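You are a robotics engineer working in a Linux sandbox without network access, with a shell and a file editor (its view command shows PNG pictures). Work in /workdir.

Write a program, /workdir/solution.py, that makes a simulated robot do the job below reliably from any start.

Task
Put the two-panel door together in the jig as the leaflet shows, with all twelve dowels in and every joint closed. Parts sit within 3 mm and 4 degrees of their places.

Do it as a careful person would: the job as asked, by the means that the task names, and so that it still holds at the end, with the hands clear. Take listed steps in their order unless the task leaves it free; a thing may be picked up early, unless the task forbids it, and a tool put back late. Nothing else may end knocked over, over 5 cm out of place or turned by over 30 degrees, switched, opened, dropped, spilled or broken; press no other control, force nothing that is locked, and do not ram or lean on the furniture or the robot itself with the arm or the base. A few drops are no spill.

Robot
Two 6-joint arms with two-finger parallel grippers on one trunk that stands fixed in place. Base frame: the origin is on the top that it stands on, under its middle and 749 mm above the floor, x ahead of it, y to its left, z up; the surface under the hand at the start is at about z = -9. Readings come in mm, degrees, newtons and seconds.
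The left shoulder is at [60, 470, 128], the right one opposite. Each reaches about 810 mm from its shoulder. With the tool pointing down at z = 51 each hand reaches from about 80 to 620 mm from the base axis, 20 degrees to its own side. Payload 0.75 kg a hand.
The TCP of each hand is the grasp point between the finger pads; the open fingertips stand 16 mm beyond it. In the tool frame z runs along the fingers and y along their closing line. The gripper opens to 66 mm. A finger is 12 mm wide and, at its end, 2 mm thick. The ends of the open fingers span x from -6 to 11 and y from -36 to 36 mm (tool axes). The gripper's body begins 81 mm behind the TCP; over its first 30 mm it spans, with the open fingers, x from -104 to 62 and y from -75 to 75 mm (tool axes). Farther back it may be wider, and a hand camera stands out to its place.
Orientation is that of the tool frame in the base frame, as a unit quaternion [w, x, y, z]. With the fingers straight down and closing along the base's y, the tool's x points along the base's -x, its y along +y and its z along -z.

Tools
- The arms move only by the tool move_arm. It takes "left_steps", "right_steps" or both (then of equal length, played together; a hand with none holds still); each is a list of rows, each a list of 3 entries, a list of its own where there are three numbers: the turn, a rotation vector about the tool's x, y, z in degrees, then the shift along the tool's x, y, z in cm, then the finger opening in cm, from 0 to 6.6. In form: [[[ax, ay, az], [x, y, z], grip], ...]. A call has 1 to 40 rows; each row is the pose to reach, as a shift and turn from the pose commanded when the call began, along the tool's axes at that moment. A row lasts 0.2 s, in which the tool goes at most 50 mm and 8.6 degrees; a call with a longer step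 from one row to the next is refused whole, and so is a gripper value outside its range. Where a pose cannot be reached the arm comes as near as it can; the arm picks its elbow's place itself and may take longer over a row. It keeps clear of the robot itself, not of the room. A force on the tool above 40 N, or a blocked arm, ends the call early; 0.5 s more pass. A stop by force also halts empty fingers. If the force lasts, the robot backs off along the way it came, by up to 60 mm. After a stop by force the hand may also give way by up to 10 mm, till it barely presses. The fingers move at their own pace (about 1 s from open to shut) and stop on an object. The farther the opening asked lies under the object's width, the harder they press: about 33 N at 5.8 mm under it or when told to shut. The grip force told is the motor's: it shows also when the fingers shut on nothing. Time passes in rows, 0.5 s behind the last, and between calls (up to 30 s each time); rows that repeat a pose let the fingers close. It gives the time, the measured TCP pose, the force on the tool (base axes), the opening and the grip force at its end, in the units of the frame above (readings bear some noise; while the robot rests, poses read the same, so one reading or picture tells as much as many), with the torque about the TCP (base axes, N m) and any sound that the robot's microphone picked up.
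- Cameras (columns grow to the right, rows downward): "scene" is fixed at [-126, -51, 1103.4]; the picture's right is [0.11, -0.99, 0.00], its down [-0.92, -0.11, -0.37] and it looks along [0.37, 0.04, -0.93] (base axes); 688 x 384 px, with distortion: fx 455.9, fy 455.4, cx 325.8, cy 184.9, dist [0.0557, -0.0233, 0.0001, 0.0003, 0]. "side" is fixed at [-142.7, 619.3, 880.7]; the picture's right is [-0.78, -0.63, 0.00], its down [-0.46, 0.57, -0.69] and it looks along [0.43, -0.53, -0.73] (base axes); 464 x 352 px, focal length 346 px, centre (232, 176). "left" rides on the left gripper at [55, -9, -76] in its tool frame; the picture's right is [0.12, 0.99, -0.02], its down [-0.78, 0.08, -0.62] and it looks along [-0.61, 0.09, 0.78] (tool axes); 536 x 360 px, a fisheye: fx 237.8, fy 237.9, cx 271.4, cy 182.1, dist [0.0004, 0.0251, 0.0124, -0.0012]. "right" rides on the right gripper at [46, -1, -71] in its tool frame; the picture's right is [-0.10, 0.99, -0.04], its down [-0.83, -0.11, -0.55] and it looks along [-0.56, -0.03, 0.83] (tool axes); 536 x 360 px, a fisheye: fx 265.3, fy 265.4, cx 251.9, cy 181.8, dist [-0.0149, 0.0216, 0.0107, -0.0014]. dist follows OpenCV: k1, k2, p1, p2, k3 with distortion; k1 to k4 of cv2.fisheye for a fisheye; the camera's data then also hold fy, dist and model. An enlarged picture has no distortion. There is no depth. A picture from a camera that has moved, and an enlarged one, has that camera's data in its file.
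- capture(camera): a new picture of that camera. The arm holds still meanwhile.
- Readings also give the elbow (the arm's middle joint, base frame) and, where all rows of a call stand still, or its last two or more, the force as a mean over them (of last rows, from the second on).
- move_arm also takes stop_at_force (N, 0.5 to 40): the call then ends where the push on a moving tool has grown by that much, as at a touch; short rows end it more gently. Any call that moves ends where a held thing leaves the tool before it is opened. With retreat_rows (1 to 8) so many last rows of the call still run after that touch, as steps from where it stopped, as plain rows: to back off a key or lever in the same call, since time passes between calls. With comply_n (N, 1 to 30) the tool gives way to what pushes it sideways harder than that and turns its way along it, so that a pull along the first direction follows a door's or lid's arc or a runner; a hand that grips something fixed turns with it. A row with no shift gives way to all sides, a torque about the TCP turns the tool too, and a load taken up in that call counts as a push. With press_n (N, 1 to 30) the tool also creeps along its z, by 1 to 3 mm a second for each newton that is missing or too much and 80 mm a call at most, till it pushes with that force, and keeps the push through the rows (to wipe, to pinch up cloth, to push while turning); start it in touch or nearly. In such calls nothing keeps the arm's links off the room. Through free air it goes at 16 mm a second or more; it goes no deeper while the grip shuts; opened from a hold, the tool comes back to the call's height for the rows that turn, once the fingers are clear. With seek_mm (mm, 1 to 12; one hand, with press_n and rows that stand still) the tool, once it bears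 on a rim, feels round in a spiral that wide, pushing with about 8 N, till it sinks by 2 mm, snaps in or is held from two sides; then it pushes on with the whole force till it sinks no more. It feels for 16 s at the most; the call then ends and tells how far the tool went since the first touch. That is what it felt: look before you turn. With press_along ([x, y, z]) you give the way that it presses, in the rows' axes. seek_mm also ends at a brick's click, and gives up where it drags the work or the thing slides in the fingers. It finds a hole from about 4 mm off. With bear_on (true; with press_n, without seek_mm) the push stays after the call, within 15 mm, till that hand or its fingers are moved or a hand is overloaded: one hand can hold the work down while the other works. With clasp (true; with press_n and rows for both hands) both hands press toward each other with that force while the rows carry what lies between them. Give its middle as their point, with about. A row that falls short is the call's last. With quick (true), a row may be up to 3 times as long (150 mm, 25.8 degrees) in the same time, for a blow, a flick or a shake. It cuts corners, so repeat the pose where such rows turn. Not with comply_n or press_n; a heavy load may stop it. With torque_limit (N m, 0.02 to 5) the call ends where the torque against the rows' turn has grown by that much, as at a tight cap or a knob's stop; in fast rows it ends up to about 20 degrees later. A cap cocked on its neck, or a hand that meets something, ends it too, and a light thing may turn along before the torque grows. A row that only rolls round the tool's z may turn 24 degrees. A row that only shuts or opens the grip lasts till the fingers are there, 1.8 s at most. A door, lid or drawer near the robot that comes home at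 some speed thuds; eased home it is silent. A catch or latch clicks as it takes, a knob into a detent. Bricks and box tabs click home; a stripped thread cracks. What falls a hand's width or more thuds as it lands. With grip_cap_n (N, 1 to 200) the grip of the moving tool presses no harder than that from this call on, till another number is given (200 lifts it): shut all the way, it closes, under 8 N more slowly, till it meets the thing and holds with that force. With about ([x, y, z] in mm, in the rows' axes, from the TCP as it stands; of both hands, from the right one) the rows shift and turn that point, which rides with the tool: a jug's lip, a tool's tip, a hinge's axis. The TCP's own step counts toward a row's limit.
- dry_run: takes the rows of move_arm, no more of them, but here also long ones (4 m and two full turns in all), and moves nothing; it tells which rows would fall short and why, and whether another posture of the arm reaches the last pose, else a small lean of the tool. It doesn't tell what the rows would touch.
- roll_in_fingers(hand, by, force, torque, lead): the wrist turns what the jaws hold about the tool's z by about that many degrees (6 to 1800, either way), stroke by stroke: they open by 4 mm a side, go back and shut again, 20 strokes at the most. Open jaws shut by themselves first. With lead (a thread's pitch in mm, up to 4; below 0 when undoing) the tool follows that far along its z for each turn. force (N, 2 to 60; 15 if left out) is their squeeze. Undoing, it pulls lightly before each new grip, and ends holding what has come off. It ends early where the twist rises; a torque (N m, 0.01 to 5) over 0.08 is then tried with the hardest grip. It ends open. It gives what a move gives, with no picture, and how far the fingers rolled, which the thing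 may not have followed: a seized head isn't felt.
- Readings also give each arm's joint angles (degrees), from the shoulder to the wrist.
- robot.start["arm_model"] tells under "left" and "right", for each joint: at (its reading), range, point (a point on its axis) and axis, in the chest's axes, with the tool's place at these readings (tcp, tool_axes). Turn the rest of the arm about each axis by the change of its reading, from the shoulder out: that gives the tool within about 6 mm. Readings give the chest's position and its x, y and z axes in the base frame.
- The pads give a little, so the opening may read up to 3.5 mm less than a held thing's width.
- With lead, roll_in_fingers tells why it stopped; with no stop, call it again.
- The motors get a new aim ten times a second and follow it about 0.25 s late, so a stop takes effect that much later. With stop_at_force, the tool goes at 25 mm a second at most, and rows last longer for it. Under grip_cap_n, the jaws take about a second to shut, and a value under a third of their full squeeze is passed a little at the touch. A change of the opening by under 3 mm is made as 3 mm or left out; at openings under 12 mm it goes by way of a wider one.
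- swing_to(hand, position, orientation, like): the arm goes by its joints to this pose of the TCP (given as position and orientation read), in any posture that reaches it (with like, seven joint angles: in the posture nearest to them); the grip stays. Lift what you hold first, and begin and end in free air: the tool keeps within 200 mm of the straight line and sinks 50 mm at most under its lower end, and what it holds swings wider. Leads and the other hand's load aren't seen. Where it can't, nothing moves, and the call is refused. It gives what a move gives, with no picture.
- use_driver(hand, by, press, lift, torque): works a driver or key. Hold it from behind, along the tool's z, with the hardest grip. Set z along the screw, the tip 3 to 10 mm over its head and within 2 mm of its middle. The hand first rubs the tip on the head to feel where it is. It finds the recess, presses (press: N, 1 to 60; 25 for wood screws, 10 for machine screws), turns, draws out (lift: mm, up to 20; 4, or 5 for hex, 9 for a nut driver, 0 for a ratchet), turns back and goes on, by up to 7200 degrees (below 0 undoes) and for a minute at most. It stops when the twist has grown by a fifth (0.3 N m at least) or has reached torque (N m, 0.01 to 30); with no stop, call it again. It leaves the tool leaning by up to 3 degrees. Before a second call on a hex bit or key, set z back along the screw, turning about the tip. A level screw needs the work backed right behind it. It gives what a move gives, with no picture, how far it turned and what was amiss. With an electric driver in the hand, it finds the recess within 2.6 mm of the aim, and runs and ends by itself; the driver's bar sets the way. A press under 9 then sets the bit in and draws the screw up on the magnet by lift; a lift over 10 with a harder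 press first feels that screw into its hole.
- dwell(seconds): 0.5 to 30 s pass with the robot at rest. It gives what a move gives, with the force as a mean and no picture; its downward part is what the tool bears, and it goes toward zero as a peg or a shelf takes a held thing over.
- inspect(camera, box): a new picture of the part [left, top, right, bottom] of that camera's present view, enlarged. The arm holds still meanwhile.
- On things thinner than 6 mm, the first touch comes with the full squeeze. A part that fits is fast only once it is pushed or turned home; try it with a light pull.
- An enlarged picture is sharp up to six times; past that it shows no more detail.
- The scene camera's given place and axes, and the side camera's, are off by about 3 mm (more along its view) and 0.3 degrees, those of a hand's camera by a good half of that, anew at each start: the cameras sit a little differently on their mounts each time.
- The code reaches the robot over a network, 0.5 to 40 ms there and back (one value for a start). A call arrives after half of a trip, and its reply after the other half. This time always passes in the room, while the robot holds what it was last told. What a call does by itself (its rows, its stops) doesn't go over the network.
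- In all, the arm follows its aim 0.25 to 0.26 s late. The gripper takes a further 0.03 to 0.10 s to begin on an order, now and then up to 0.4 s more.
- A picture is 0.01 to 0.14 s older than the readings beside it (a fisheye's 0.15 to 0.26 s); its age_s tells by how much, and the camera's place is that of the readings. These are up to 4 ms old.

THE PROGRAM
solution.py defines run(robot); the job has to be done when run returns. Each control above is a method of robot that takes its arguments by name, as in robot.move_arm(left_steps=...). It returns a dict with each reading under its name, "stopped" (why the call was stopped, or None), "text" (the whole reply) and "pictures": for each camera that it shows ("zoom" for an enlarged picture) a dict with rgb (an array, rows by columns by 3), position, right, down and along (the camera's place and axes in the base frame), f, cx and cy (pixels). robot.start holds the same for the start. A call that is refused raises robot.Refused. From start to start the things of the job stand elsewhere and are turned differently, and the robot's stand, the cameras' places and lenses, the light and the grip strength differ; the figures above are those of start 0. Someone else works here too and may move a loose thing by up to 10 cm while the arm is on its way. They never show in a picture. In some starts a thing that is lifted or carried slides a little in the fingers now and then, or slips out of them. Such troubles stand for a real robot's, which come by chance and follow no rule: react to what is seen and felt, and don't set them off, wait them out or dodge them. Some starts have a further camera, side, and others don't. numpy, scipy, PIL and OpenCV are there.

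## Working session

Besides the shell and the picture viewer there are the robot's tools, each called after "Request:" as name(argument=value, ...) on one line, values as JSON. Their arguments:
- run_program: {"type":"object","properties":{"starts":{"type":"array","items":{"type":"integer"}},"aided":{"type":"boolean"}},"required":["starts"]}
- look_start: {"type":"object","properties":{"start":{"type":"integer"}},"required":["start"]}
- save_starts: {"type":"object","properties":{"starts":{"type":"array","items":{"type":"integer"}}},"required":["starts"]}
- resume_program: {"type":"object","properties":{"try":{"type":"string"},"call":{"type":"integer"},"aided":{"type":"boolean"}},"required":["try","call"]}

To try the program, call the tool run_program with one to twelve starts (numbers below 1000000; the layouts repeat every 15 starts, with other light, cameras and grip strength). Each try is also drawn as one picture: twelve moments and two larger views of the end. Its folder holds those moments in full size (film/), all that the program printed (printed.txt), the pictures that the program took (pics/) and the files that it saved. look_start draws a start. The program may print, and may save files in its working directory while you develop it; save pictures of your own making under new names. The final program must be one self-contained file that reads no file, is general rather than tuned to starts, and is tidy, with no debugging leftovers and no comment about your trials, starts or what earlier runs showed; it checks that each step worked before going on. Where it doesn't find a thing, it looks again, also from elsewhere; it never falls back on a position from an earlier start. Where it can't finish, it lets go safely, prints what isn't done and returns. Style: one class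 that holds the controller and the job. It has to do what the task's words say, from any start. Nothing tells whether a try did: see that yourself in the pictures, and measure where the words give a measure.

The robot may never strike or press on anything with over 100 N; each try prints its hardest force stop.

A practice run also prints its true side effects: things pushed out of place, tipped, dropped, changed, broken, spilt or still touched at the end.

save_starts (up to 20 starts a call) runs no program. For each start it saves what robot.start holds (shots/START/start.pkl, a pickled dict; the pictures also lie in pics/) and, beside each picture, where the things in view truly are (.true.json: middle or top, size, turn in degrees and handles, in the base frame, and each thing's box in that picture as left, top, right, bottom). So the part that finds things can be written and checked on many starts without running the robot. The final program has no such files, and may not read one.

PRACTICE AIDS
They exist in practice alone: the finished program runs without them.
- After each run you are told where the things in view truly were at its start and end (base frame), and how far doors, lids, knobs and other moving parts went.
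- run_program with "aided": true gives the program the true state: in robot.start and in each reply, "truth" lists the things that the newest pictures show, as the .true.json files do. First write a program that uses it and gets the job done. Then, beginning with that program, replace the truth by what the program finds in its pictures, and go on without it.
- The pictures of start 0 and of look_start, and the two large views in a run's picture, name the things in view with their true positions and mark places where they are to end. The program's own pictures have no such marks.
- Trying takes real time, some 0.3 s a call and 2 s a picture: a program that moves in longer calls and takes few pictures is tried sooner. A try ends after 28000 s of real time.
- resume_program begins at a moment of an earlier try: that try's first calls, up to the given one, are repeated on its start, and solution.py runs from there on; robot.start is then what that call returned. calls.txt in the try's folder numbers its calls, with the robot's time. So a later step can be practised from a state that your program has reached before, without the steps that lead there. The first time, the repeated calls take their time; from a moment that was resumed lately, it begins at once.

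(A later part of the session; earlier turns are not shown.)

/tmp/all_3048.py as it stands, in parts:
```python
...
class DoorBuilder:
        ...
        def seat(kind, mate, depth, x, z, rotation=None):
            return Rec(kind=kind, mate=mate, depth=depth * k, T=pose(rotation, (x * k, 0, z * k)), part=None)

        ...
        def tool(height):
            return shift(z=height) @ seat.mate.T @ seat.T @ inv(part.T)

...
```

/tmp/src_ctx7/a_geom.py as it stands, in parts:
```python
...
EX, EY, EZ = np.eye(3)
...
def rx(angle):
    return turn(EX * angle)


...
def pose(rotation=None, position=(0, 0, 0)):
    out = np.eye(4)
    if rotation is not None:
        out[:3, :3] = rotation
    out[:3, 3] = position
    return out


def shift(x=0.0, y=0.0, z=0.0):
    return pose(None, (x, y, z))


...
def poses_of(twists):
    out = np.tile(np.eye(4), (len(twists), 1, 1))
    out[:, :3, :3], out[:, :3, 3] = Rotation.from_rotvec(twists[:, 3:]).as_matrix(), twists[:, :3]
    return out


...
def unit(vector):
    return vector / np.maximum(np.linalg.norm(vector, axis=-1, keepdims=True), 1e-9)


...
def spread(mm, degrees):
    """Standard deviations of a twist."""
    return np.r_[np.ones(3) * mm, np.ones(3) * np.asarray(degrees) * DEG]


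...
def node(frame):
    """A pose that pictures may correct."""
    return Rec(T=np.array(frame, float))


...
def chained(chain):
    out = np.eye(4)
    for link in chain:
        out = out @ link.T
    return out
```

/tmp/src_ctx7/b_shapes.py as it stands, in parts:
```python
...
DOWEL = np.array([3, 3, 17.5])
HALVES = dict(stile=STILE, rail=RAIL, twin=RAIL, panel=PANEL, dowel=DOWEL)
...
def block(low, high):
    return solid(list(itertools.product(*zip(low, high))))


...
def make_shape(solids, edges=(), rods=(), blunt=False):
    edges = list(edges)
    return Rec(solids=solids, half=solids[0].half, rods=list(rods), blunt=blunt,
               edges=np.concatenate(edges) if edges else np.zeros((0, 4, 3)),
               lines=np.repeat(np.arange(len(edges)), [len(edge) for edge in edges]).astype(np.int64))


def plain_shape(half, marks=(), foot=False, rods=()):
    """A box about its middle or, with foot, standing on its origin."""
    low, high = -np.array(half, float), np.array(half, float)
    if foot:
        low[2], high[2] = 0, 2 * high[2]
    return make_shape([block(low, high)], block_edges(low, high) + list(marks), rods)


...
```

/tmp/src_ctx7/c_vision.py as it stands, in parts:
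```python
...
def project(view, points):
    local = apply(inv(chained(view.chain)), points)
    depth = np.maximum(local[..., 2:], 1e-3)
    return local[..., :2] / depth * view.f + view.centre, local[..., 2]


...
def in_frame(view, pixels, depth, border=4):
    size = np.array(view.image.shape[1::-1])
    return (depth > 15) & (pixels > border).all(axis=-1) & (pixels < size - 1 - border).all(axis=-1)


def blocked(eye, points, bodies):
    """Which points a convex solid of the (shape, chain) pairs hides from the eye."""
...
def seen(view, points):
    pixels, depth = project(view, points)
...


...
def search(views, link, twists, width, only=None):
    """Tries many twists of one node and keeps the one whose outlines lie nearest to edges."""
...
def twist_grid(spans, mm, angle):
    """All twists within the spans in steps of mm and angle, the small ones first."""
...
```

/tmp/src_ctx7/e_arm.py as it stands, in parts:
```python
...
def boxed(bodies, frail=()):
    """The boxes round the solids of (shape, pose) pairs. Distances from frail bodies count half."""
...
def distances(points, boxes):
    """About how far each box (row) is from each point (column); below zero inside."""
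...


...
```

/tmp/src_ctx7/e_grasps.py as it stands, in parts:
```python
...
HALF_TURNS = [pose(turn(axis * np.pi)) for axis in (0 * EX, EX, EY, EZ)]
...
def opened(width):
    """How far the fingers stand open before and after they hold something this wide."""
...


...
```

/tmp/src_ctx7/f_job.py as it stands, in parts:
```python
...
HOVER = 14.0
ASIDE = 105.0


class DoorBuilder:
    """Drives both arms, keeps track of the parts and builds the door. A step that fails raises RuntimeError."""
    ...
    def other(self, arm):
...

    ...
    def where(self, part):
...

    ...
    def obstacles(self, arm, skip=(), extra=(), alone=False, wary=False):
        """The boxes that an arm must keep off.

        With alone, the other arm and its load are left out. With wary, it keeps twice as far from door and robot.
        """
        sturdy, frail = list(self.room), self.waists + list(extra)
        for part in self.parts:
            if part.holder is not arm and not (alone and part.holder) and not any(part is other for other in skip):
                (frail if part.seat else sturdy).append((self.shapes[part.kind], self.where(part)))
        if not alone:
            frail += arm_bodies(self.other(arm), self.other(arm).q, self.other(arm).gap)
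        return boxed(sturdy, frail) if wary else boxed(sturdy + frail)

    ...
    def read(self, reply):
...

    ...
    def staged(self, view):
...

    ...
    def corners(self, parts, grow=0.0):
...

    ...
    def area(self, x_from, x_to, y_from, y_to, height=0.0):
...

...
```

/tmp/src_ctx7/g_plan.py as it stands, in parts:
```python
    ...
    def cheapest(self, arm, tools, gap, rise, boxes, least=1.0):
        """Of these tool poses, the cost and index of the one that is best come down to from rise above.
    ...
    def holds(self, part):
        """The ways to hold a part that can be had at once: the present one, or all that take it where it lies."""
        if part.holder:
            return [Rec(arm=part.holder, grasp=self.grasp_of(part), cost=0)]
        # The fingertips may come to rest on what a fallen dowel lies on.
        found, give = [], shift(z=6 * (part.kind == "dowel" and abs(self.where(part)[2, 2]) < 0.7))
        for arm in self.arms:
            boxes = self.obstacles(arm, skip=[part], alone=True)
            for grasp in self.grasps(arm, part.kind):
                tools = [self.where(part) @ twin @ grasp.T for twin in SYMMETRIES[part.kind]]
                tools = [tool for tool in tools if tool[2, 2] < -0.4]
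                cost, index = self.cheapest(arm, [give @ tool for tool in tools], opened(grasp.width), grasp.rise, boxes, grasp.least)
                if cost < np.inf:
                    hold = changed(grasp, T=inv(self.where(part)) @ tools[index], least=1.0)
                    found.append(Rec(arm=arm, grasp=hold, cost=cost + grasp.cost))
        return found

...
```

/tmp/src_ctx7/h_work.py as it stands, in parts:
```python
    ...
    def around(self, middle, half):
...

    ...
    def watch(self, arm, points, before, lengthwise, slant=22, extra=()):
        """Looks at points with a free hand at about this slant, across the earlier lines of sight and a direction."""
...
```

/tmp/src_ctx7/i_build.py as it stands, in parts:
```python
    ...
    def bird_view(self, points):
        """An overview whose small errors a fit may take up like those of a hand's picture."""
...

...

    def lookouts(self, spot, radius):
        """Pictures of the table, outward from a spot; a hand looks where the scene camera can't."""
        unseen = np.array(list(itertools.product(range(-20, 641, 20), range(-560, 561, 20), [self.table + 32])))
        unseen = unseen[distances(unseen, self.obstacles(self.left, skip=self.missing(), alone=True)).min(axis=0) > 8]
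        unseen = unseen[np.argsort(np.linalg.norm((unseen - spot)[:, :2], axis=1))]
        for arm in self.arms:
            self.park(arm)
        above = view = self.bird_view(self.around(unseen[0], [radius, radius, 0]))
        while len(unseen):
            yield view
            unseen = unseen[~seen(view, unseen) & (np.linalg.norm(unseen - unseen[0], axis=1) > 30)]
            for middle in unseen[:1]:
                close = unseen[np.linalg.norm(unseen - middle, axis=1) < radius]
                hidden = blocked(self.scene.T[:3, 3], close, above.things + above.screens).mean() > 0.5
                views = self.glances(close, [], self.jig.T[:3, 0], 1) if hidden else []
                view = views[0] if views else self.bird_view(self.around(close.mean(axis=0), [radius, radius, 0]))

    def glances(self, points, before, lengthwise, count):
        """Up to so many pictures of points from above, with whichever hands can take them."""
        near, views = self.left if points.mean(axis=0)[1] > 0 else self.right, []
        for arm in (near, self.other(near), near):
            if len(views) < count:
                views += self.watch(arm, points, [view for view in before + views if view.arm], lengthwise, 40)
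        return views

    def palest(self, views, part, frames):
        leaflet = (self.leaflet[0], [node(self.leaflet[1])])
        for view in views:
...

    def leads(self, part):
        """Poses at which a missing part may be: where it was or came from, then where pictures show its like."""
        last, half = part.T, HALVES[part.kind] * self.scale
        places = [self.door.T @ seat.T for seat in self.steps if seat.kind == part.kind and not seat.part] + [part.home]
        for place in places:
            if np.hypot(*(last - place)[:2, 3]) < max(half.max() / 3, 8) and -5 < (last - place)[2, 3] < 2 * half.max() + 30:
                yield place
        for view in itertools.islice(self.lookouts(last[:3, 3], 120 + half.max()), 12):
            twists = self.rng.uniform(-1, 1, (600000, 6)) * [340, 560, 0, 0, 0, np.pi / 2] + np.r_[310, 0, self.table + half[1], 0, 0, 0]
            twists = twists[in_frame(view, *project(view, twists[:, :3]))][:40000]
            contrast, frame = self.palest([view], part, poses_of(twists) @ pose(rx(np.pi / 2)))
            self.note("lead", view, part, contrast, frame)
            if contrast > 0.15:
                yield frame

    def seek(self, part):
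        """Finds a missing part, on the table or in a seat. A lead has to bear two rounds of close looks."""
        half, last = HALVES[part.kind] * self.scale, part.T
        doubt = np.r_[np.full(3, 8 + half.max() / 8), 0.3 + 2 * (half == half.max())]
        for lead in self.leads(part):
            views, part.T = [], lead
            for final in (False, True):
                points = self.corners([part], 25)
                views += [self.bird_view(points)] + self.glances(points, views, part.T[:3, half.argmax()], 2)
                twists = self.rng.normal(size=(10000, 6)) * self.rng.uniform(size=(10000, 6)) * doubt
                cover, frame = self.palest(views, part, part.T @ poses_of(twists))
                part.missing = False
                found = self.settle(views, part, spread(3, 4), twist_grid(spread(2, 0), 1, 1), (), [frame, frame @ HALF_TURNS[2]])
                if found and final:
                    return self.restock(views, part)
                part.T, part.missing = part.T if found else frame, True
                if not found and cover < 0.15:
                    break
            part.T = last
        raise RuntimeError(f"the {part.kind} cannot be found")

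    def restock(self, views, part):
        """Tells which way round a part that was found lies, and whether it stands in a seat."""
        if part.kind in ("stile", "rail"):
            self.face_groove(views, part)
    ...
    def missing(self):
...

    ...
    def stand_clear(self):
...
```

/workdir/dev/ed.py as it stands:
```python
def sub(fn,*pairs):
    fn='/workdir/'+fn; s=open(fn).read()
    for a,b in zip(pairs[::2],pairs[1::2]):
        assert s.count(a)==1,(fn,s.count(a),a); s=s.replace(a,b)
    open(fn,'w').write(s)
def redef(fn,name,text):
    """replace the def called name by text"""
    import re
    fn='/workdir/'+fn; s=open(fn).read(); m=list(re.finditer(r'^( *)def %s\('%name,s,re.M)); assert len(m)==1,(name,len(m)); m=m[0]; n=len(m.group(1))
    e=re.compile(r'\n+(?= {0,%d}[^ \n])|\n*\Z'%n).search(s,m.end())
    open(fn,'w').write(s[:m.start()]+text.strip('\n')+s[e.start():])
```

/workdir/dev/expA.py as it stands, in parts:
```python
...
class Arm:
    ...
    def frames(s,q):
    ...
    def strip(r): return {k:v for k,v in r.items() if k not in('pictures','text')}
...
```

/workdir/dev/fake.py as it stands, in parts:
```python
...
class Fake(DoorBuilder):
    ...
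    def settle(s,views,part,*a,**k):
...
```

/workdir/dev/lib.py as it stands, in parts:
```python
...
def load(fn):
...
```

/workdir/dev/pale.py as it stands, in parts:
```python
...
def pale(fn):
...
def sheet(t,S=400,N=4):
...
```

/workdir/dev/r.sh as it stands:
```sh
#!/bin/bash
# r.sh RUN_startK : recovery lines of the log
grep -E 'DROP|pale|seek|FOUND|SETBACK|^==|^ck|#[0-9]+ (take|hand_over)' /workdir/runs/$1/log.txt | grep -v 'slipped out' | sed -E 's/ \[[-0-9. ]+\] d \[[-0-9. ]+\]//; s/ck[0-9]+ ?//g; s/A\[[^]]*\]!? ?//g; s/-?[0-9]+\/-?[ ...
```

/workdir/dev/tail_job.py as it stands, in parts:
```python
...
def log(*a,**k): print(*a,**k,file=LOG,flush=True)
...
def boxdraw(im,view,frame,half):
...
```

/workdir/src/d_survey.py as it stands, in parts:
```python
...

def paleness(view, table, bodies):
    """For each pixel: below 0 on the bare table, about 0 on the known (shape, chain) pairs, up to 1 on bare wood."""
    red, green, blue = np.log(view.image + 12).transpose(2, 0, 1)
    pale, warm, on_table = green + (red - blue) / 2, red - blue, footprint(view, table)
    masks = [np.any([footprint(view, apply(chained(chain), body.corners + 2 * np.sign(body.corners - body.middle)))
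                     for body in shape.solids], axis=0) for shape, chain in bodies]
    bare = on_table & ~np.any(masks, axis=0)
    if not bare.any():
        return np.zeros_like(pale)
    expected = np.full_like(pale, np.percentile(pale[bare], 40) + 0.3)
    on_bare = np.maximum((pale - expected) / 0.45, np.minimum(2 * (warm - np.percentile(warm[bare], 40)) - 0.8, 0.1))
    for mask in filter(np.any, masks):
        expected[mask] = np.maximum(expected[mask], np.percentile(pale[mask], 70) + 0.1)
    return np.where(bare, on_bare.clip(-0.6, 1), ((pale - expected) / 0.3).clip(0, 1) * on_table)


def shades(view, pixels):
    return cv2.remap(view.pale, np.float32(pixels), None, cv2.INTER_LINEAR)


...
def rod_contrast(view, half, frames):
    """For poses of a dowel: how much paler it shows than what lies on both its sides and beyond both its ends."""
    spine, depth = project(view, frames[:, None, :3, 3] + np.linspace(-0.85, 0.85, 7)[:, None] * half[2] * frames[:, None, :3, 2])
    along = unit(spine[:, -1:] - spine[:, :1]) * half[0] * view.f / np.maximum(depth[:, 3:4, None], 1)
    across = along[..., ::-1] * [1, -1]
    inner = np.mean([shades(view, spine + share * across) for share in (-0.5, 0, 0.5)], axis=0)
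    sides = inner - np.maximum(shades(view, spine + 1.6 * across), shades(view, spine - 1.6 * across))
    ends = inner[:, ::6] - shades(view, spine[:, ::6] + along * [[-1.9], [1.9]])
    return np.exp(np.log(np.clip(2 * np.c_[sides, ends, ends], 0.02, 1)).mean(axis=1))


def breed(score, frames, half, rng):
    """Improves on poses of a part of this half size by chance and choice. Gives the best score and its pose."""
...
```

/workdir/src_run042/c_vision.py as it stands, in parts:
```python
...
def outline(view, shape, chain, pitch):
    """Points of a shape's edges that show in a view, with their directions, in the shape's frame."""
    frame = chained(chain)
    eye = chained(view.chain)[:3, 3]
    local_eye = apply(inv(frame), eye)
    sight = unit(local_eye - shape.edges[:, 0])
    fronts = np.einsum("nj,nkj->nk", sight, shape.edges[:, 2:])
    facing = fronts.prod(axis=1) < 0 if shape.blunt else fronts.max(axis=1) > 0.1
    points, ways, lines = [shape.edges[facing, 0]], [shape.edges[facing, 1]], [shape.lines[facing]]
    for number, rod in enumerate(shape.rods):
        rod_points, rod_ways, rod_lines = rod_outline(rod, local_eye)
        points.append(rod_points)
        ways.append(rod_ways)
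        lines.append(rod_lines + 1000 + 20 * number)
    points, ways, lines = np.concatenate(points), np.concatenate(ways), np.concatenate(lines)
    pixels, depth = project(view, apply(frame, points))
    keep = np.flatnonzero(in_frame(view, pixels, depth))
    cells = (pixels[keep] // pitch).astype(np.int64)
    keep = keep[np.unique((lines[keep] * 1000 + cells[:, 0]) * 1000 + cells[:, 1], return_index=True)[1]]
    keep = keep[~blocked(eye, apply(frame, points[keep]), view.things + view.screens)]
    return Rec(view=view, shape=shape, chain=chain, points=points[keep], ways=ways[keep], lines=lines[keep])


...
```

```bash
cd /workdir && cat > /tmp/e.py <<'E'
exec(open('/workdir/dev/ed.py').read())
redef('src/i_build.py','palest','''
    def palest(self, views, part, frames, tried=()):
        """From these poses of a missing part, breeds the one that looks most like it, away from the spots tried."""
        half, table = HALVES[part.kind] * self.scale, self.area(-50, 650, -570, 570)
        leaflet = (plain_shape(self.leaflet[0].half + 25), [node(self.leaflet[1])])
        for view in views:
            view.known = self.staged(view).things + view.screens + [leaflet]
            view.pale = np.log(view.image[..., :2] + 12).mean(axis=2) if part.kind == "dowel" else paleness(view, table)

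        def score(batch):
            marks = np.mean([(rod_contrast if part.kind == "dowel" else box_cover)(view, half, batch) for view in views], axis=0)
            for spot in tried:
                marks *= np.linalg.norm((batch[:, :3, 3] - spot)[:, :2], axis=1) > 15
            return marks - np.maximum(self.table - batch[:, 2, 3] + np.abs(batch[:, 2, :3]) @ half - 1, 0) / 20

        return breed(score, frames, half, self.rng)
''')
redef('src/i_build.py','leads','''
    def leads(self, part):
        """Poses at which a missing part may be: where it was or came from, then where pictures show its like."""
        last, half, tried = part.T, HALVES[part.kind] * self.scale, []
        places = [self.door.T @ seat.T for seat in self.steps if seat.kind == part.kind and not seat.part] + [part.home]
        for place in places:
            if np.hypot(*(last - place)[:2, 3]) < max(half.max() / 3, 8) and -5 < (last - place)[2, 3] < 2 * half.max() + 30:
                yield place
        for view in itertools.islice(self.lookouts(last[:3, 3], 120 + half.max()), 12):
            count = int(4e6 / half.max())
            middles = strewn(view, self.table + half[1] + self.rng.choice([0, 0, 0, 8, 18, 28], count), self.rng)
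            lying = poses_of(np.c_[middles, self.rng.uniform(0, np.pi, (count, 1)) * EZ]) @ pose(rx(np.pi / 2))
            likeness, frame = self.palest([view], part, lying, tried)
            if likeness > 0.15:
                tried.append(frame[:3, 3])
                yield frame
''')
sub('src/d_survey.py','def paleness(view, table, bodies):','def paleness(view, table):',
'about 0 on the known (shape, chain) pairs, up','about 0 on the known bodies, up',
'for shape, chain in bodies]','for shape, chain in view.known]',
'''    return np.exp(np.log(np.clip(2 * np.c_[sides, ends, ends], 0.02, 1)).mean(axis=1))
''','''    eye = chained(view.chain)[:3, 3]
    side_on = np.linalg.norm(np.cross(unit(frames[:, :3, 3] - eye), frames[:, :3, 2]), axis=1)
    contrast = np.exp(np.log(np.clip(2 * np.c_[sides, ends, ends], 0.02, 1)).mean(axis=1))
    return contrast * np.minimum(2 * side_on ** 2, 1) * ~blocked(eye, frames[:, :3, 3], view.known)
''',
'def shades(','''def strewn(view, heights, rng):
    """Points at these heights, strewn all over a view."""
    frame = chained(view.chain)
    pixels = rng.uniform(size=(len(heights), 2)) * view.image.shape[1::-1]
    rays = np.c_[pixels - view.centre, np.full(len(heights), view.f)] @ frame[:3, :3].T
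    return frame[:3, 3] + rays * ((heights - frame[2, 3]) / np.minimum(rays[:, 2], -1))[:, None]


def shades(''')
sub('src/g_plan.py','''        # The fingertips may come to rest on what a fallen dowel lies on.
        found, give = [], shift(z=6 * (part.kind == "dowel" and abs(self.where(part)[2, 2]) < 0.7))
''','''        # A fallen dowel is taken from straight above, and the fingertips may come to rest on what it lies on.
        found, fallen = [], part.kind == "dowel" and abs(self.where(part)[2, 2]) < 0.7
''','tools = [tool for tool in tools if tool[2, 2] < -0.4]','tools = [tool for tool in tools if tool[2, 2] < (-0.94 if fallen else -0.4)]',
'''cost, index = self.cheapest(arm, [give @ tool for tool in tools], opened(grasp.width), grasp.rise, boxes, grasp.least)''',
'''raised = [shift(z=5 * fallen) @ tool for tool in tools]
                cost, index = self.cheapest(arm, raised, opened(grasp.width), grasp.rise, boxes, grasp.least)''')
E
python3 /tmp/e.py; cat > /tmp/t4.py <<'E'
exec(open('/workdir/dev/dow.py').read())
rows={r[0]:r for r in pickle.load(open('/tmp/dow.pkl','rb'))}
t=[]
for f,r in rows.items():
    if r[3]>1: continue
    b,views,part,out=pale(f); v=views[0]; im=np.uint8(v.image.clip(0,255))[...,::-1].copy(); half=DOWEL*b.scale
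    t0=time.time(); b.lookouts=lambda *a:iter([v]); part.home=shift(z=999); got=[]
    def P(*a): o=DoorBuilder.palest(b,*a); got.append(o); return o
    b.palest=P; list(b.leads(part)); s,F=got[0]
    d=min(np.linalg.norm(project(v,F[:3,3])[0]-project(v,c)[0]) for c,_,_ in r[1])
    print(f[9:-4].replace('pale_',''),'%.2f'%s,'HIT' if d<12 else 'miss' if any(x[0] for x in r[2]) else '-','z%.0f'%(F[2,3]-b.table),end=' | ')
    if d>=12 and s>.3: t.append(boxdraw(im,v,F,half+3))
print(time.time()-t0,len(t)); sheet(t[:16],400,4)
E
python3 /tmp/t4.py
```

```text
130/120 1.00 HIT z11 | 130/134 0.94 - z14 | 131/146 1.00 HIT z29 | 131/162 1.00 miss z15 | 131/238 1.00 HIT z33 | 131/254 0.58 - z25 | 131/261 0.57 - z22 | 131/267 1.00 HIT z34 | 131/279 0.61 - z20 | 131/292 0.44 - z20 | 131/299 0.44 - z5 | 132/123 0.47 miss z44 | 132/229 1.00 HIT z13 | 132/242 0.67 - z36 | 132/254 0.56 miss z12 | 132/270 0.86 - z35 | 132/277 0.34 miss z31 | 133/136 1.00 HIT z27 | 133/243 1.00 HIT z32 | 135/135 0.99 HIT z19 | 135/150 0.49 - z10 | 135/163 0.33 - z39 | 135/177 0.49 - z15 | 135/189 0.53 - z16 | 135/197 0.36 - z14 | 135/212 0.49 - z29 | 135/229 0.29 - z29 | 136/160 0.97 HIT z5 | 136/175 0.68 - z38 | 136/181 0.17 - z15 | 136/187 1.00 - z30 | 136/202 0.48 - z32 | 136/216 0.43 - z36 | 137/138 0.40 miss z12 | 137/152 0.65 - z12 | 137/166 0.64 - z15 | 137/179 0.63 - z47 | 137/191 0.48 - z32 | 137/205 0.41 - z4 | 137/224 0.70 - z29 | 137/233 0.64 - z10 | 137/247 0.50 - z24 | 137/367 0.97 HIT z32 | 137/380 0.48 miss z9 | 137/393 0.66 - z42 | 137/409 0.89 - z31 | 137/410 0.99 HIT z16 | 138/146 1.00 HIT z14 | 1.37019944190979 34
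```

View /tmp/m.jpg

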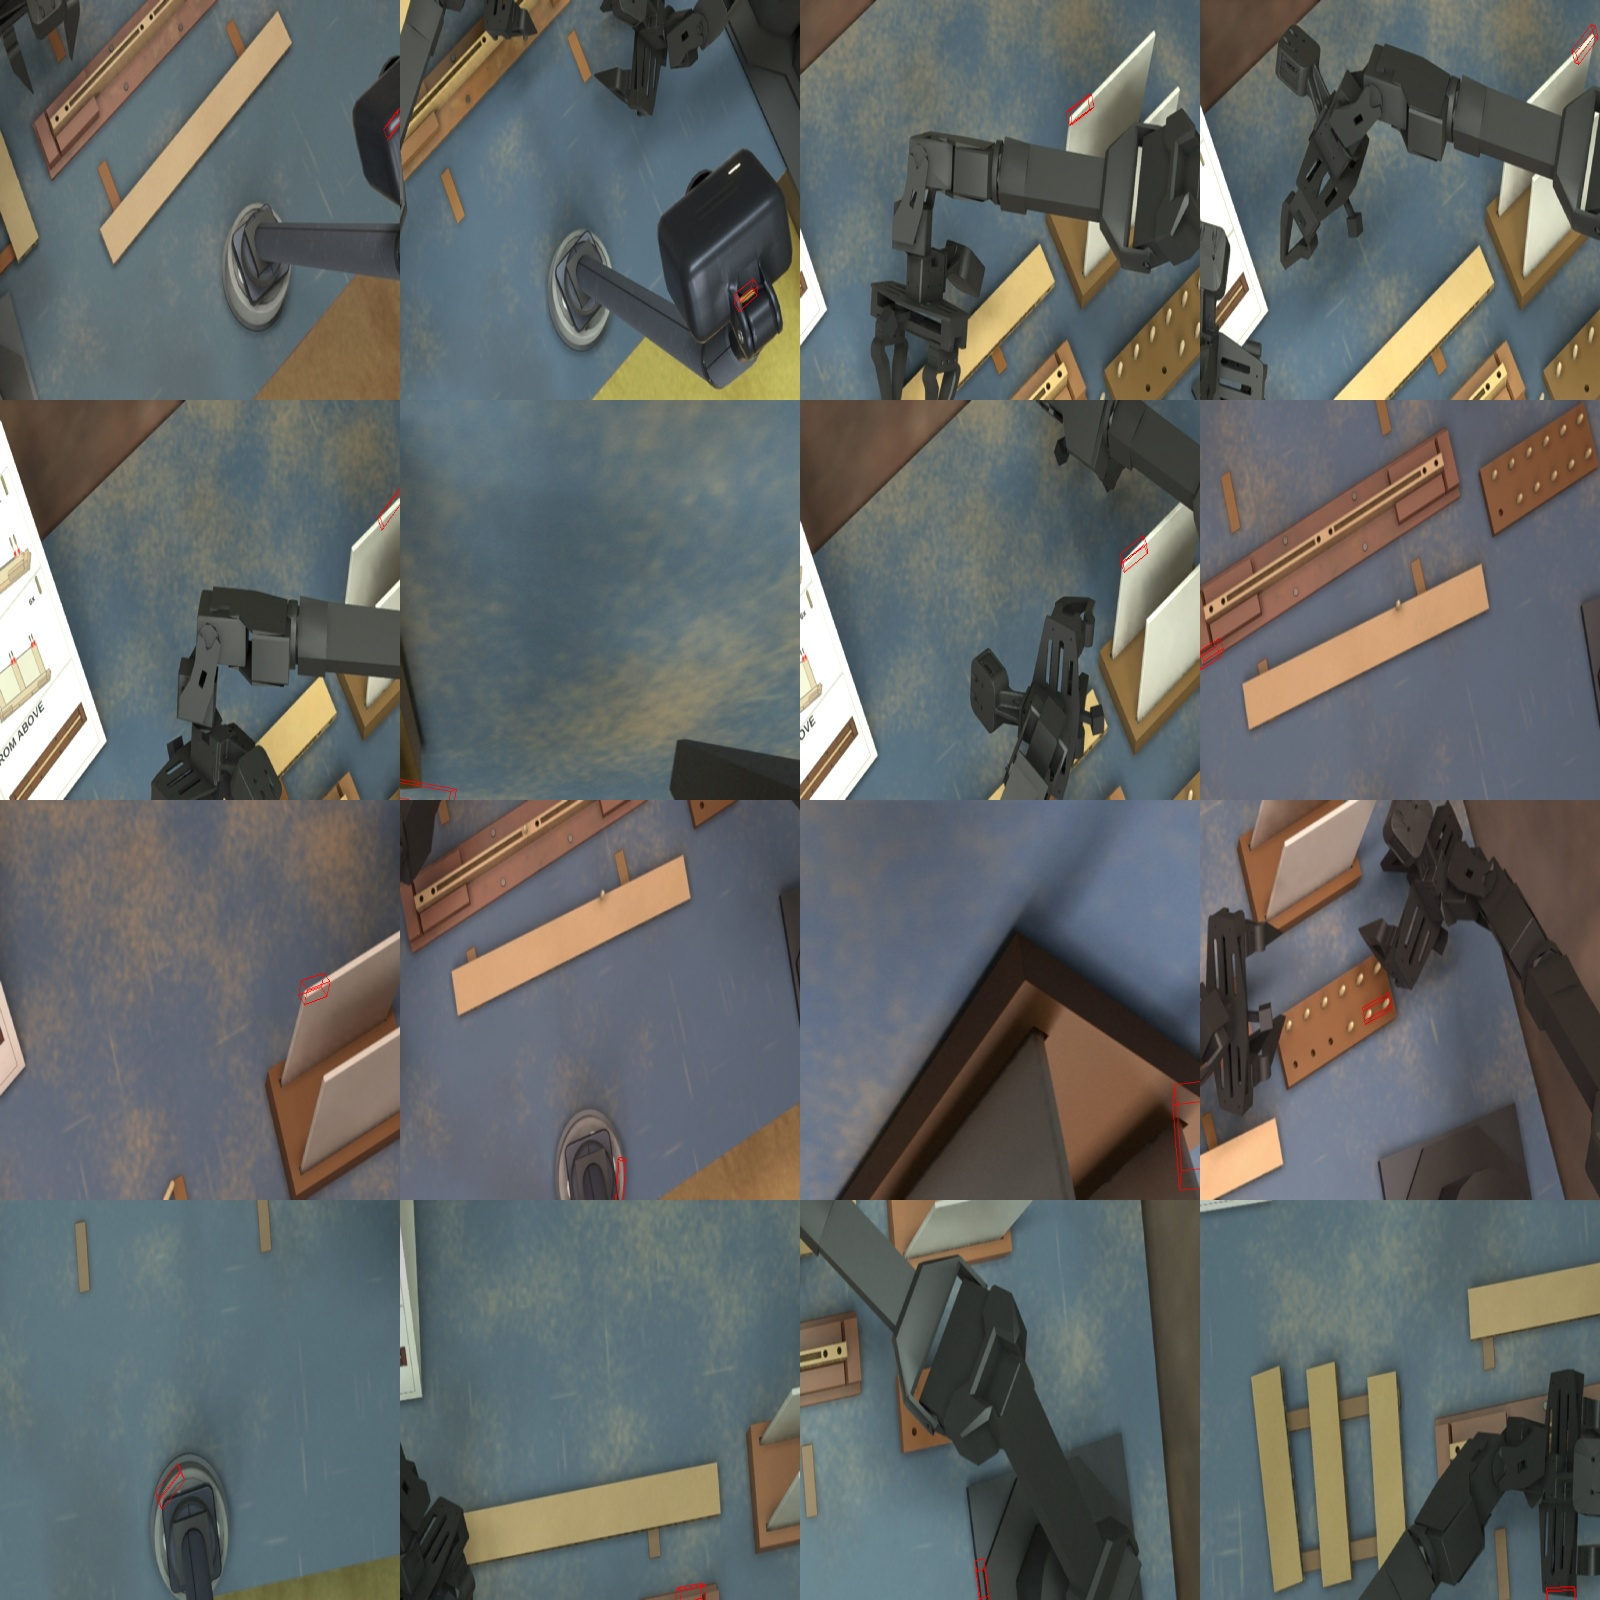

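```bash
cd /workdir && cat > /tmp/e.py <<'E'
exec(open('/workdir/dev/ed.py').read())
redef('src/i_build.py','palest','''
    def palest(self, views, part, frames, tried=()):
        """From these poses of a missing part, breeds the one that looks most like it, away from the spots tried."""
        half, table = HALVES[part.kind] * self.scale, self.area(-50, 650, -570, 570)
        room = [(plain_shape(shape.half + 20), [node(frame)]) for shape, frame in self.room[1:]]
        for view in views:
            view.known = self.staged(view).things + view.screens + room * (view.arm is None)
            view.pale = np.log(view.image[..., :2] + 12).mean(axis=2) if part.kind == "dowel" else paleness(view, table)

        def score(batch):
            marks = np.mean([(rod_contrast if part.kind == "dowel" else box_cover)(view, half, batch) for view in views], axis=0)
            for spot in tried:
                marks *= np.linalg.norm((batch[:, :3, 3] - spot)[:, :2], axis=1) > 15
            lowest = batch[:, 2, 3] - np.abs(batch[:, 2, :3]) @ half - self.table + 1
            return marks - np.maximum(-lowest / 20, lowest / 1000)

        return breed(score, frames, half, self.rng)
''')
redef('src/i_build.py','lookouts','''
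    def lookouts(self, spot, radius):
        """Pictures of the table, outward from a spot; a hand looks where the scene camera can't."""
        unseen = np.array(list(itertools.product(range(-20, 641, 20), range(-560, 561, 20), [self.table + 32])))
        unseen = unseen[distances(unseen, self.obstacles(self.left, skip=self.missing(), alone=True)).min(axis=0) > 8]
        unseen, above = unseen[np.argsort(np.linalg.norm((unseen - spot)[:, :2], axis=1))], None
        while len(unseen):
            close = unseen[np.linalg.norm(unseen - unseen[0], axis=1) < radius]
            hidden = above and blocked(self.scene.T[:3, 3], close, above.things + above.screens).mean() > 0.5
            views = self.glances(close, [], self.jig.T[:3, 0], 1) if hidden else []
            if not views:
                self.stand_clear()
                above = self.bird_view(self.around(close.mean(axis=0), [radius, radius, 0]))
            view = views[0] if views else above
            yield view
            unseen = unseen[~seen(view, unseen) & (np.linalg.norm(unseen - unseen[0], axis=1) > 30)]
''')
sub('src/d_survey.py','''    contrast = np.exp(np.log(np.clip(2 * np.c_[sides, ends, ends], 0.02, 1)).mean(axis=1))
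    return contrast * np.minimum(2 * side_on ** 2, 1) * ~blocked(eye, frames[:, :3, 3], view.known)
''','''    contrast = np.clip(1.5 * np.c_[sides, ends, ends, ends], 0.02, 1).prod(axis=1) ** 0.12
    shown = in_frame(view, spine, depth, 12).all(axis=1) & ~blocked(eye, frames[:, :3, 3], view.known)
    return contrast * np.minimum(2 * side_on ** 2, 1) * shown
''')
E
python3 /tmp/e.py; sed -i 's/s>.3/s>.15/' /tmp/t4.py; python3 /tmp/t4.py; cat > /tmp/t6.py <<'E'
exec(open('/workdir/dev/dow.py').read())
rows={r[0]:r for r in pickle.load(open('/tmp/dow.pkl','rb'))}
for f,r in rows.items():
    if r[3]==1: continue
    b,views,part,out=pale(f); half=DOWEL*b.scale
    doubt = np.r_[np.full(3, 8 + half.max() / 8), 0.3 + 2 * (half == half.max())]
    twists = b.rng.normal(size=(10000, 6)) * b.rng.uniform(size=(10000, 6)) * doubt
    s,F=b.palest(views,part,part.T@poses_of(twists)); d=min(np.linalg.norm(F[:3,3]-c) for c,_,_ in r[1])
    if s>.1 or d<15: print(f[9:-4].replace('pale_',''),len(views),'%.2f d%.0f z%.0f'%(s,d,F[2,3]-b.table),end=' | ')
E
python3 /tmp/t6.py
```

```text
130/120 0.20 miss z10 | 130/134 0.20 - z31 | 131/146 0.33 miss z20 | 131/162 0.70 miss z10 | 131/238 0.37 miss z13 | 131/254 0.03 - z9 | 131/261 0.07 - z10 | 131/267 0.31 miss z15 | 131/279 0.02 - z6 | 131/292 0.05 - z6 | 131/299 0.02 - z7 | 132/123 0.02 miss z5 | 132/229 0.91 HIT z4 | 132/242 0.35 - z20 | 132/254 -0.00 miss z3 | 132/270 0.55 - z29 | 132/277 0.05 miss z7 | 133/136 0.08 miss z8 | 133/243 0.08 miss z8 | 135/135 0.66 HIT z9 | 135/150 0.03 - z7 | 135/163 0.04 - z5 | 135/177 0.05 - z6 | 135/189 0.06 - z7 | 135/197 0.09 - z17 | 135/212 0.02 - z6 | 135/229 0.13 - z10 | 136/160 -0.00 miss z4 | 136/175 -0.00 - z3 | 136/181 -0.00 - z3 | 136/187 -0.00 - z3 | 136/202 -0.00 - z2 | 136/216 -0.00 -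 z2 | 137/138 0.09 miss z12 | 137/152 0.04 - z12 | 137/166 0.07 - z17 | 137/179 0.03 - z9 | 137/191 0.10 - z6 | 137/205 0.08 - z8 | 137/224 0.37 - z28 | 137/233 -0.00 - z4 | 137/247 -0.00 - z3 | 137/367 0.65 HIT z8 | 137/380 0.12 miss z32 | 137/393 0.03 - z8 | 137/409 0.50 - z29 | 137/410 0.68 HIT z7 | 138/146 0.20 miss z10 | 1.5862412452697754 11
130/139 3 0.13 d154 z16 | 130/145 6 0.34 d176 z47 | 131/266 3 0.23 d420 z30 | 132/129 3 0.13 d192 z13 | 132/135 6 0.16 d200 z11 | 133/144 3 0.60 d7 z4 | 133/153 6 0.55 d7 z5 | 133/253 3 0.62 d7 z4 | 133/260 6 0.59 d8 z5 | 135/149 6 0.16 d265 z30 | 135/240 6 0.17 d241 z56 | 136/174 6 0.15 d128 z49 | 136/201 6 0.11 d287 z12 | 136/222 3 0.11 d137 z14 | 137/145 3 0.18 d300 z37 | 137/159 3 0.12 d371 z8 | 137/261 6 0.17 d201 z15 | 137/406 6 0.15 d354 z18 | 137/415 3 0.66 d4 z5 | 137/421 6 0.54 d4 z4 | 138/153 3 0.10 d206 z21 | 138/160 6 0.12 d227 z50 | 
```

```bash
cd /workdir && cat > /tmp/e.py <<'E'
exec(open('/workdir/dev/ed.py').read())
sub('src/i_build.py','''        room = [(plain_shape(shape.half + 20), [node(frame)]) for shape, frame in self.room[1:]]
''','''        leaflet, room = (plain_shape(self.leaflet[0].half + 25), [node(self.leaflet[1])]), boxed(self.room[1:] + self.waists)
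''','view.screens + room * (view.arm is None)','view.screens + [leaflet]',
'''            for spot in tried:
''','''            marks *= (distances(batch[:, :3, 3], room).min(axis=0) > 5) & (batch[:, 0, 3] > -30)
            for spot in tried:
''')
E
python3 /tmp/e.py; python3 /tmp/t4.py;python3 /tmp/t6.py
```

```text
130/120 0.80 HIT z5 | 130/134 0.27 - z10 | 131/146 1.00 HIT z3 | 131/162 0.38 miss z8 | 131/238 1.00 HIT z4 | 131/254 0.31 - z18 | 131/261 0.28 - z5 | 131/267 0.39 miss z11 | 131/279 0.26 - z10 | 131/292 0.05 - z6 | 131/299 0.20 - z6 | 132/123 0.16 miss z18 | 132/229 0.91 HIT z4 | 132/242 0.35 - z20 | 132/254 0.13 miss z30 | 132/270 0.55 - z29 | 132/277 0.19 miss z18 | 133/136 0.98 HIT z4 | 133/243 0.96 HIT z8 | 135/135 0.66 HIT z9 | 135/150 0.03 - z4 | 135/163 0.04 - z5 | 135/177 0.05 - z6 | 135/189 0.06 - z7 | 135/197 0.09 - z18 | 135/212 0.14 - z23 | 135/229 0.07 - z8 | 136/160 0.80 HIT z5 | 136/175 0.05 - z5 | 136/181 0.05 - z3 | 136/187 0.24 - z3 | 136/202 0.15 - z8 | 136/216 0.09 - z18 | 137/138 0.16 miss z16 | 137/152 0.26 - z16 | 137/166 0.34 - z9 | 137/179 0.10 - z5 | 137/191 0.10 - z5 | 137/205 0.07 - z6 | 137/224 0.37 - z28 | 137/233 0.24 - z27 | 137/247 0.20 - z29 | 137/367 0.65 HIT z9 | 137/380 0.25 miss z9 | 137/393 0.16 - z9 | 137/409 0.50 - z29 | 137/410 0.68 HIT z7 | 138/146 0.99 HIT z6 | 1.6205124855041504 22
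130/139 3 0.13 d154 z16 | 130/145 6 0.34 d176 z47 | 132/129 3 0.33 d200 z16 | 132/135 6 0.16 d200 z14 | 133/144 3 0.91 d7 z5 | 133/153 6 0.87 d7 z5 | 133/253 3 0.94 d7 z4 | 133/260 6 0.90 d8 z5 | 135/149 6 0.16 d265 z30 | 135/240 6 0.17 d241 z56 | 136/174 6 0.23 d146 z47 | 136/193 3 0.17 d295 z7 | 136/201 6 0.11 d287 z12 | 136/222 3 0.12 d137 z16 | 136/228 6 0.22 d88 z47 | 137/145 3 0.18 d300 z37 | 137/190 6 0.17 d200 z48 | 137/400 3 0.15 d357 z6 | 137/406 6 0.15 d350 z20 | 137/415 3 0.66 d4 z5 | 137/421 6 0.54 d4 z4 | 138/153 3 0.10 d206 z21 | 138/160 6 0.12 d227 z50 | 
```

```bash
cd /workdir && sed -i 's/prod(axis=1) \*\* 0.12/prod(axis=1) ** 0.24/' src/d_survey.py; for s in 131 132 133 136 137; do dev/r.sh 044_start$s | grep -E "== [0-9]+ (twin|panel|stile)" | grep -oE "(pale [0-9]+ [a-z]* ?[-0-9.]+|seek [0-9.]+|FOUND [a-z]+|DROP)" | tr '\n' ';'; echo; done; ls runs/044_start137 | grep -E "^05[01]"; python3 - <<'E'
import cv2,glob,numpy as np
fs=sorted(glob.glob('/workdir/runs/044_start137/05[01]*_*.jpg'))
fs=[f for f in fs if 'pale' in f or 'seek' in f][:2]
cv2.imwrite('/tmp/m.jpg',np.vstack([cv2.imread(f) for f in fs]))
E
```

```text
DROP;pale 1 0.66;pale 3 0.49;seek 0.97;pale 6 0.50;seek 0.91;FOUND twin;DROP;
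DROP;pale 3 0.47;seek 0.95;pale 6 0.47;seek 0.95;FOUND twin;DROP;pale 1 0.35;pale 3 0.20;seek 0.49;pale 6 0.21;seek 0.50;pale 1 right 0.00;pale 1 right 0.00;pale 1 0.02;pale 1 left 0.10;pale 1 0.11;pale 1 0.13;pale 1 0.30;pale 3 0.22;seek 0.84;pale 6 0.17;seek 0.73;FOUND panel;
DROP;pale 1 0.44;pale 3 0.29;seek 0.93;pale 6 0.40;seek 0.93;FOUND twin;DROP;pale 1 0.76;pale 3 0.62;seek 0.69;pale 6 0.59;seek 0.88;FOUND panel;
DROP;pale 1 0.86;pale 3 0.59;seek 0.96;pale 6 0.59;seek 0.97;FOUND stile;
DROP;pale 3 0.05;seek 0.45;pale 1 0.13;pale 1 0.14;pale 1 0.04;pale 1 0.14;pale 1 right 0.11;pale 1 0.10;pale 1 0.09;pale 1 right 0.00;pale 1 right 0.00;pale 3 0.06;seek 0.68;pale 6 0.04;seek 0.52;pale 1 0.14;pale 1 0.11;pale 1 0.04;pale 1 0.14;pale 1 right 0.13;pale 1 0.10;pale 1 0.08;pale 1 right 0.00;pale 1 right 0.00;
0503_roll.jpg
0514_pale.jpg
0514_seek.jpg
0518_pale.jpg
0519_pale.jpg
```

View /tmp/m.jpg

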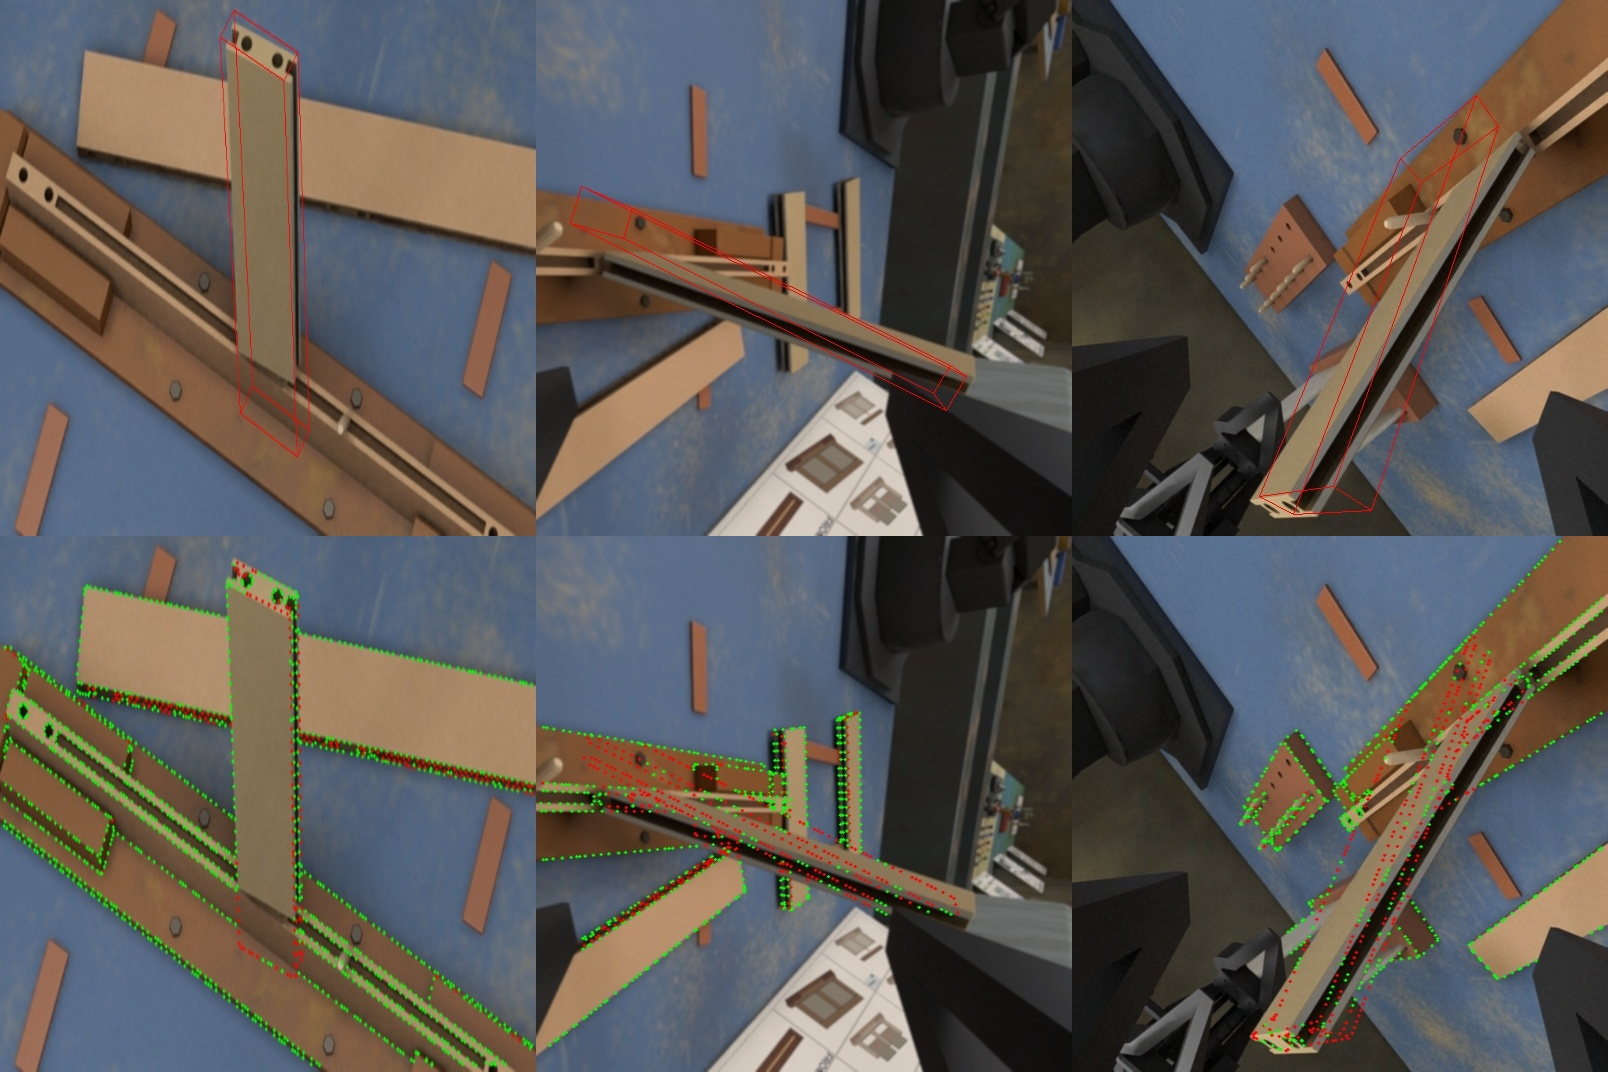

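```bash
cd /workdir && cat > /tmp/e.py <<'E'
exec(open('/workdir/dev/ed.py').read())
redef('src/i_build.py','glances','''
    def glances(self, points, before, lengthwise, count):
        """Up to so many pictures of points from above, with whichever hands can take them."""
        near, views = self.left if points.mean(axis=0)[1] > 0 else self.right, []
        zone = [(make_shape([block(points.min(axis=0) - 1, points.max(axis=0) + 1)]), np.eye(4))]
        for arm in (near, self.other(near), near):
            if len(views) < count:
                views += self.watch(arm, points, [view for view in before + views if view.arm], lengthwise, 40, zone)
        return views
''')
redef('src/i_build.py','seek','''
    def seek(self, part):
        """Finds a missing part, on the table or in a seat. A lead has to bear two rounds of close looks."""
        half, last = HALVES[part.kind] * self.scale, part.T
        doubt = np.r_[np.full(3, 8 + half.max() / 8), 0.3 + 2 * (half == half.max())]
        for lead, least in self.leads(part):
            views, part.T = [], lead
            for final in (False, True):
                points, start = self.corners([part], 25), part.T
                views += [self.bird_view(points)] + self.glances(points, views, start[:3, half.argmax()], 2)
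                twists = self.rng.normal(size=(10000, 6)) * self.rng.uniform(size=(10000, 6)) * doubt
                likeness, frame = self.palest(views, part, start @ poses_of(twists))
                part.missing = False
                search([self.staged(view) for view in views], part, twist_grid(spread(doubt[0] + 8, 0), 2, 1), 4, [part])
                guesses, part.T = [part.T, frame, frame @ HALF_TURNS[2]], start
                found = self.settle(views, part, spread(3, 4), twist_grid(spread(2, 0), 1, 1), (), guesses) and likeness > least
                if found and final:
                    return self.restock(views, part)
                part.T, part.missing = part.T if found else frame, True
                if not found and likeness < LIKELY:
                    break
            part.T = last
        raise RuntimeError(f"the {part.kind} cannot be found")
''')
sub('src/i_build.py','                yield place\n','                yield place, -np.inf\n','if likeness > 0.15:','if likeness > LIKELY:','                yield frame\n','                yield frame, 0.8 * LIKELY\n',
'''then where pictures show its like."""''','''then where pictures show its like.

        Each comes with the likeness that a close look has to show.
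        """''')
sub('src/f_job.py','ASIDE = 105.0\n','ASIDE = 105.0\nLIKELY = 0.15\n','(frail if part.seat else sturdy)','(frail if part.seat or part.missing else sturdy)')
E
python3 /tmp/e.py; grep -ahoE "^#[0-9]+ take [0-9.]+ \[[^]]*\] d \[[^]]*\]" runs/04[12]*/log.txt | python3 -c "
import sys,re,numpy as np
d=np.array([[float(x) for x in l.split(' d [')[1].strip()[:-1].split()] for l in sys.stdin]); print(len(d),np.sort(np.linalg.norm(d[:,:3],axis=1))[-8:])"; python3 -c "
import json,glob
j=json.load(open(glob.glob('/workdir/shots/*/pics/*scene.true.json')[0])); j=j if isinstance(j,list) else j.get('things',j)
print(sorted({t['name'] for t in j}))"; cat dev/fake.py
```

```text
306 [2.72946881 2.82311884 3.17962262 3.21558704 3.35261092 3.58608422
 3.76961536 3.84447656]
['door panel', 'door stile', 'fluted dowel', 'single-grooved rail', 'twin-grooved rail']
exec(open('/workdir/dev/lib.py').read()); exec(open('/workdir/dev/raw.py').read())
import traceback
def gs(g): return '%s/%s'%(one(apply(g.T,FINGERTIP).round().astype(int)),one((g.T[:3,2]*10).round().astype(int)))
class Fake(DoorBuilder):
    def note(s,*a): pass
    def say(s,*a): s.out.append(' '.join(map(str,a)))
    def aims(s,arm,path,forces=0): return [q-arm.offsets for q in path]
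    def play(s,arm,aims,**o):
        s.t+=0.5+0.2*len(aims); s.n+=1; arm.read=arm.aim=aims[-1]; arm.gap=max(arm.grip,getattr(arm,'fw',0)); s.apply_offsets()
    def follow(s,arm,path,*a,**k):
        door=[(s.shapes[p.kind],s.where(p)) for p in s.parts if p.seat and not p.holder and p.kind!='stile']
        if sys._getframe(1).f_code.co_name!='glide' and door:
            bx=boxed(door); ld=s.load_points(arm.held,arm.held.T) if arm.held else None
            c=[clearance(arm,q,arm.gap,bx,ld) for a_,b_ in zip(path,path[1:]) for q in np.linspace(a_,b_,int(reach_of(a_,b_)/20)+2)]
            if min(c)<min(c[0],c[-1])-5 and min(c)<35: s.close.append(int(min(c)))
        DoorBuilder.follow(s,arm,path,*a,**k)
    def look(s,arm,points,least=0): s.n+=1; return Rec(chain=[arm.tool,node(arm.camera)])
    def measure(s,*a,**k): pass
    def check_mates(s,*a,**k): pass
    def settle(s,views,part,*a,**k):
        f=sys._getframe(1).f_code.co_name
        if f=='standing' or sys._getframe(2).f_code.co_name=='put':
            if len(views)<(3 if part.kind!='stile' or not s.steps[0].done else 6): s.say('VIEWS',len(views))
        if f=='standing': part.looks=getattr(part,'looks',0)+1; part.T=shift(z=([part.seat.depth-6,4,0,0,0] if part.kind=='dowel' else [4,0,0,0])[part.looks-1])@part.seat.T
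        return 1.
    def close_on(s,arm,part,grasp):
        arm.fw=grasp.width-1; DoorBuilder.close_on(s,arm,part,grasp); arm.fw=0
        part.T=twisted(shift(*PAD),s.noise.normal(size=6)*spread([1,0,1],[0,3 if part.kind=='dowel' else 1,0]))@shift(*-PAD)@part.T
        s.say(sys._getframe(2).f_code.co_name[:4].replace('adva','pass'),arm.name[0],gs(grasp))
    def push_in(s,part,seat):
        a=part.holder; s.say('in%d'%(np.arccos(-a.tool.T[2,2])/DEG),'s%.1f'%strain(a.q)); DoorBuilder.push_in(s,part,seat)
    def tamping_pose(s,*a):
        r=DoorBuilder.tamping_pose(s,*a); s.say('t'+r.arm.name[0]+'%d'%(np.arccos(-r.tool[2,2].clip(-1,1))/DEG+.5)); return r
def first(n):
    pat='034_start%d'%n if n<7 else '036_start%d'%n
    if n==1: pat='*_start1'
    fs=sorted(f for f in glob.glob('/workdir/runs/%s/ck_4?.pkl'%pat)); return fs[-1]
def make(fn,seed=0):
    b=Fake.__new__(Fake); b.__dict__.update(pickle.load(open(fn,'rb'))); b.shapes=kit_shapes(b.scale); b.t=b.n=0; b.out=[]; b.close=[]; b.noise=np.random.default_rng(seed)
    for p in b.parts: p.passes=0
    for a in b.arms: a.samples=a.wear=0
    b.furnish(np.arctan2(-b.jig.T[0,0],b.jig.T[1,0]),[b.leaflet])
    return b
def go(b,n,verbose):
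    t0=time.time()
    for i,seat in enumerate(b.steps):
        b.out=[]; bad=0
        try:
            for k in range(9):
                if not seat.done: b.advance(seat)
            assert seat.done
        except Exception as e: bad=1; b.say('FAIL',repr(e),[f.name for f in traceback.extract_tb(e.__traceback__)][2:])
        txt=' | '.join(b.out)
        if b.out and (i in verbose or bad or 'VIEWS' in txt or txt.count('pass')>1): print(n,i,seat.kind,txt,flush=True)
        if bad: break
    print(n,'t=%d calls=%d cpu=%d close'%(b.t,b.n,time.time()-t0),sorted(b.close)[:8],len(b.close),flush=True)
if __name__=='__main__':
    for n in eval(sys.argv[1]):
        b=make(first(n),int(os.environ.get('SEED',0))); b.steps=b.seats(); go(b,n,eval(sys.argv[2]) if len(sys.argv)>2 else ())
```

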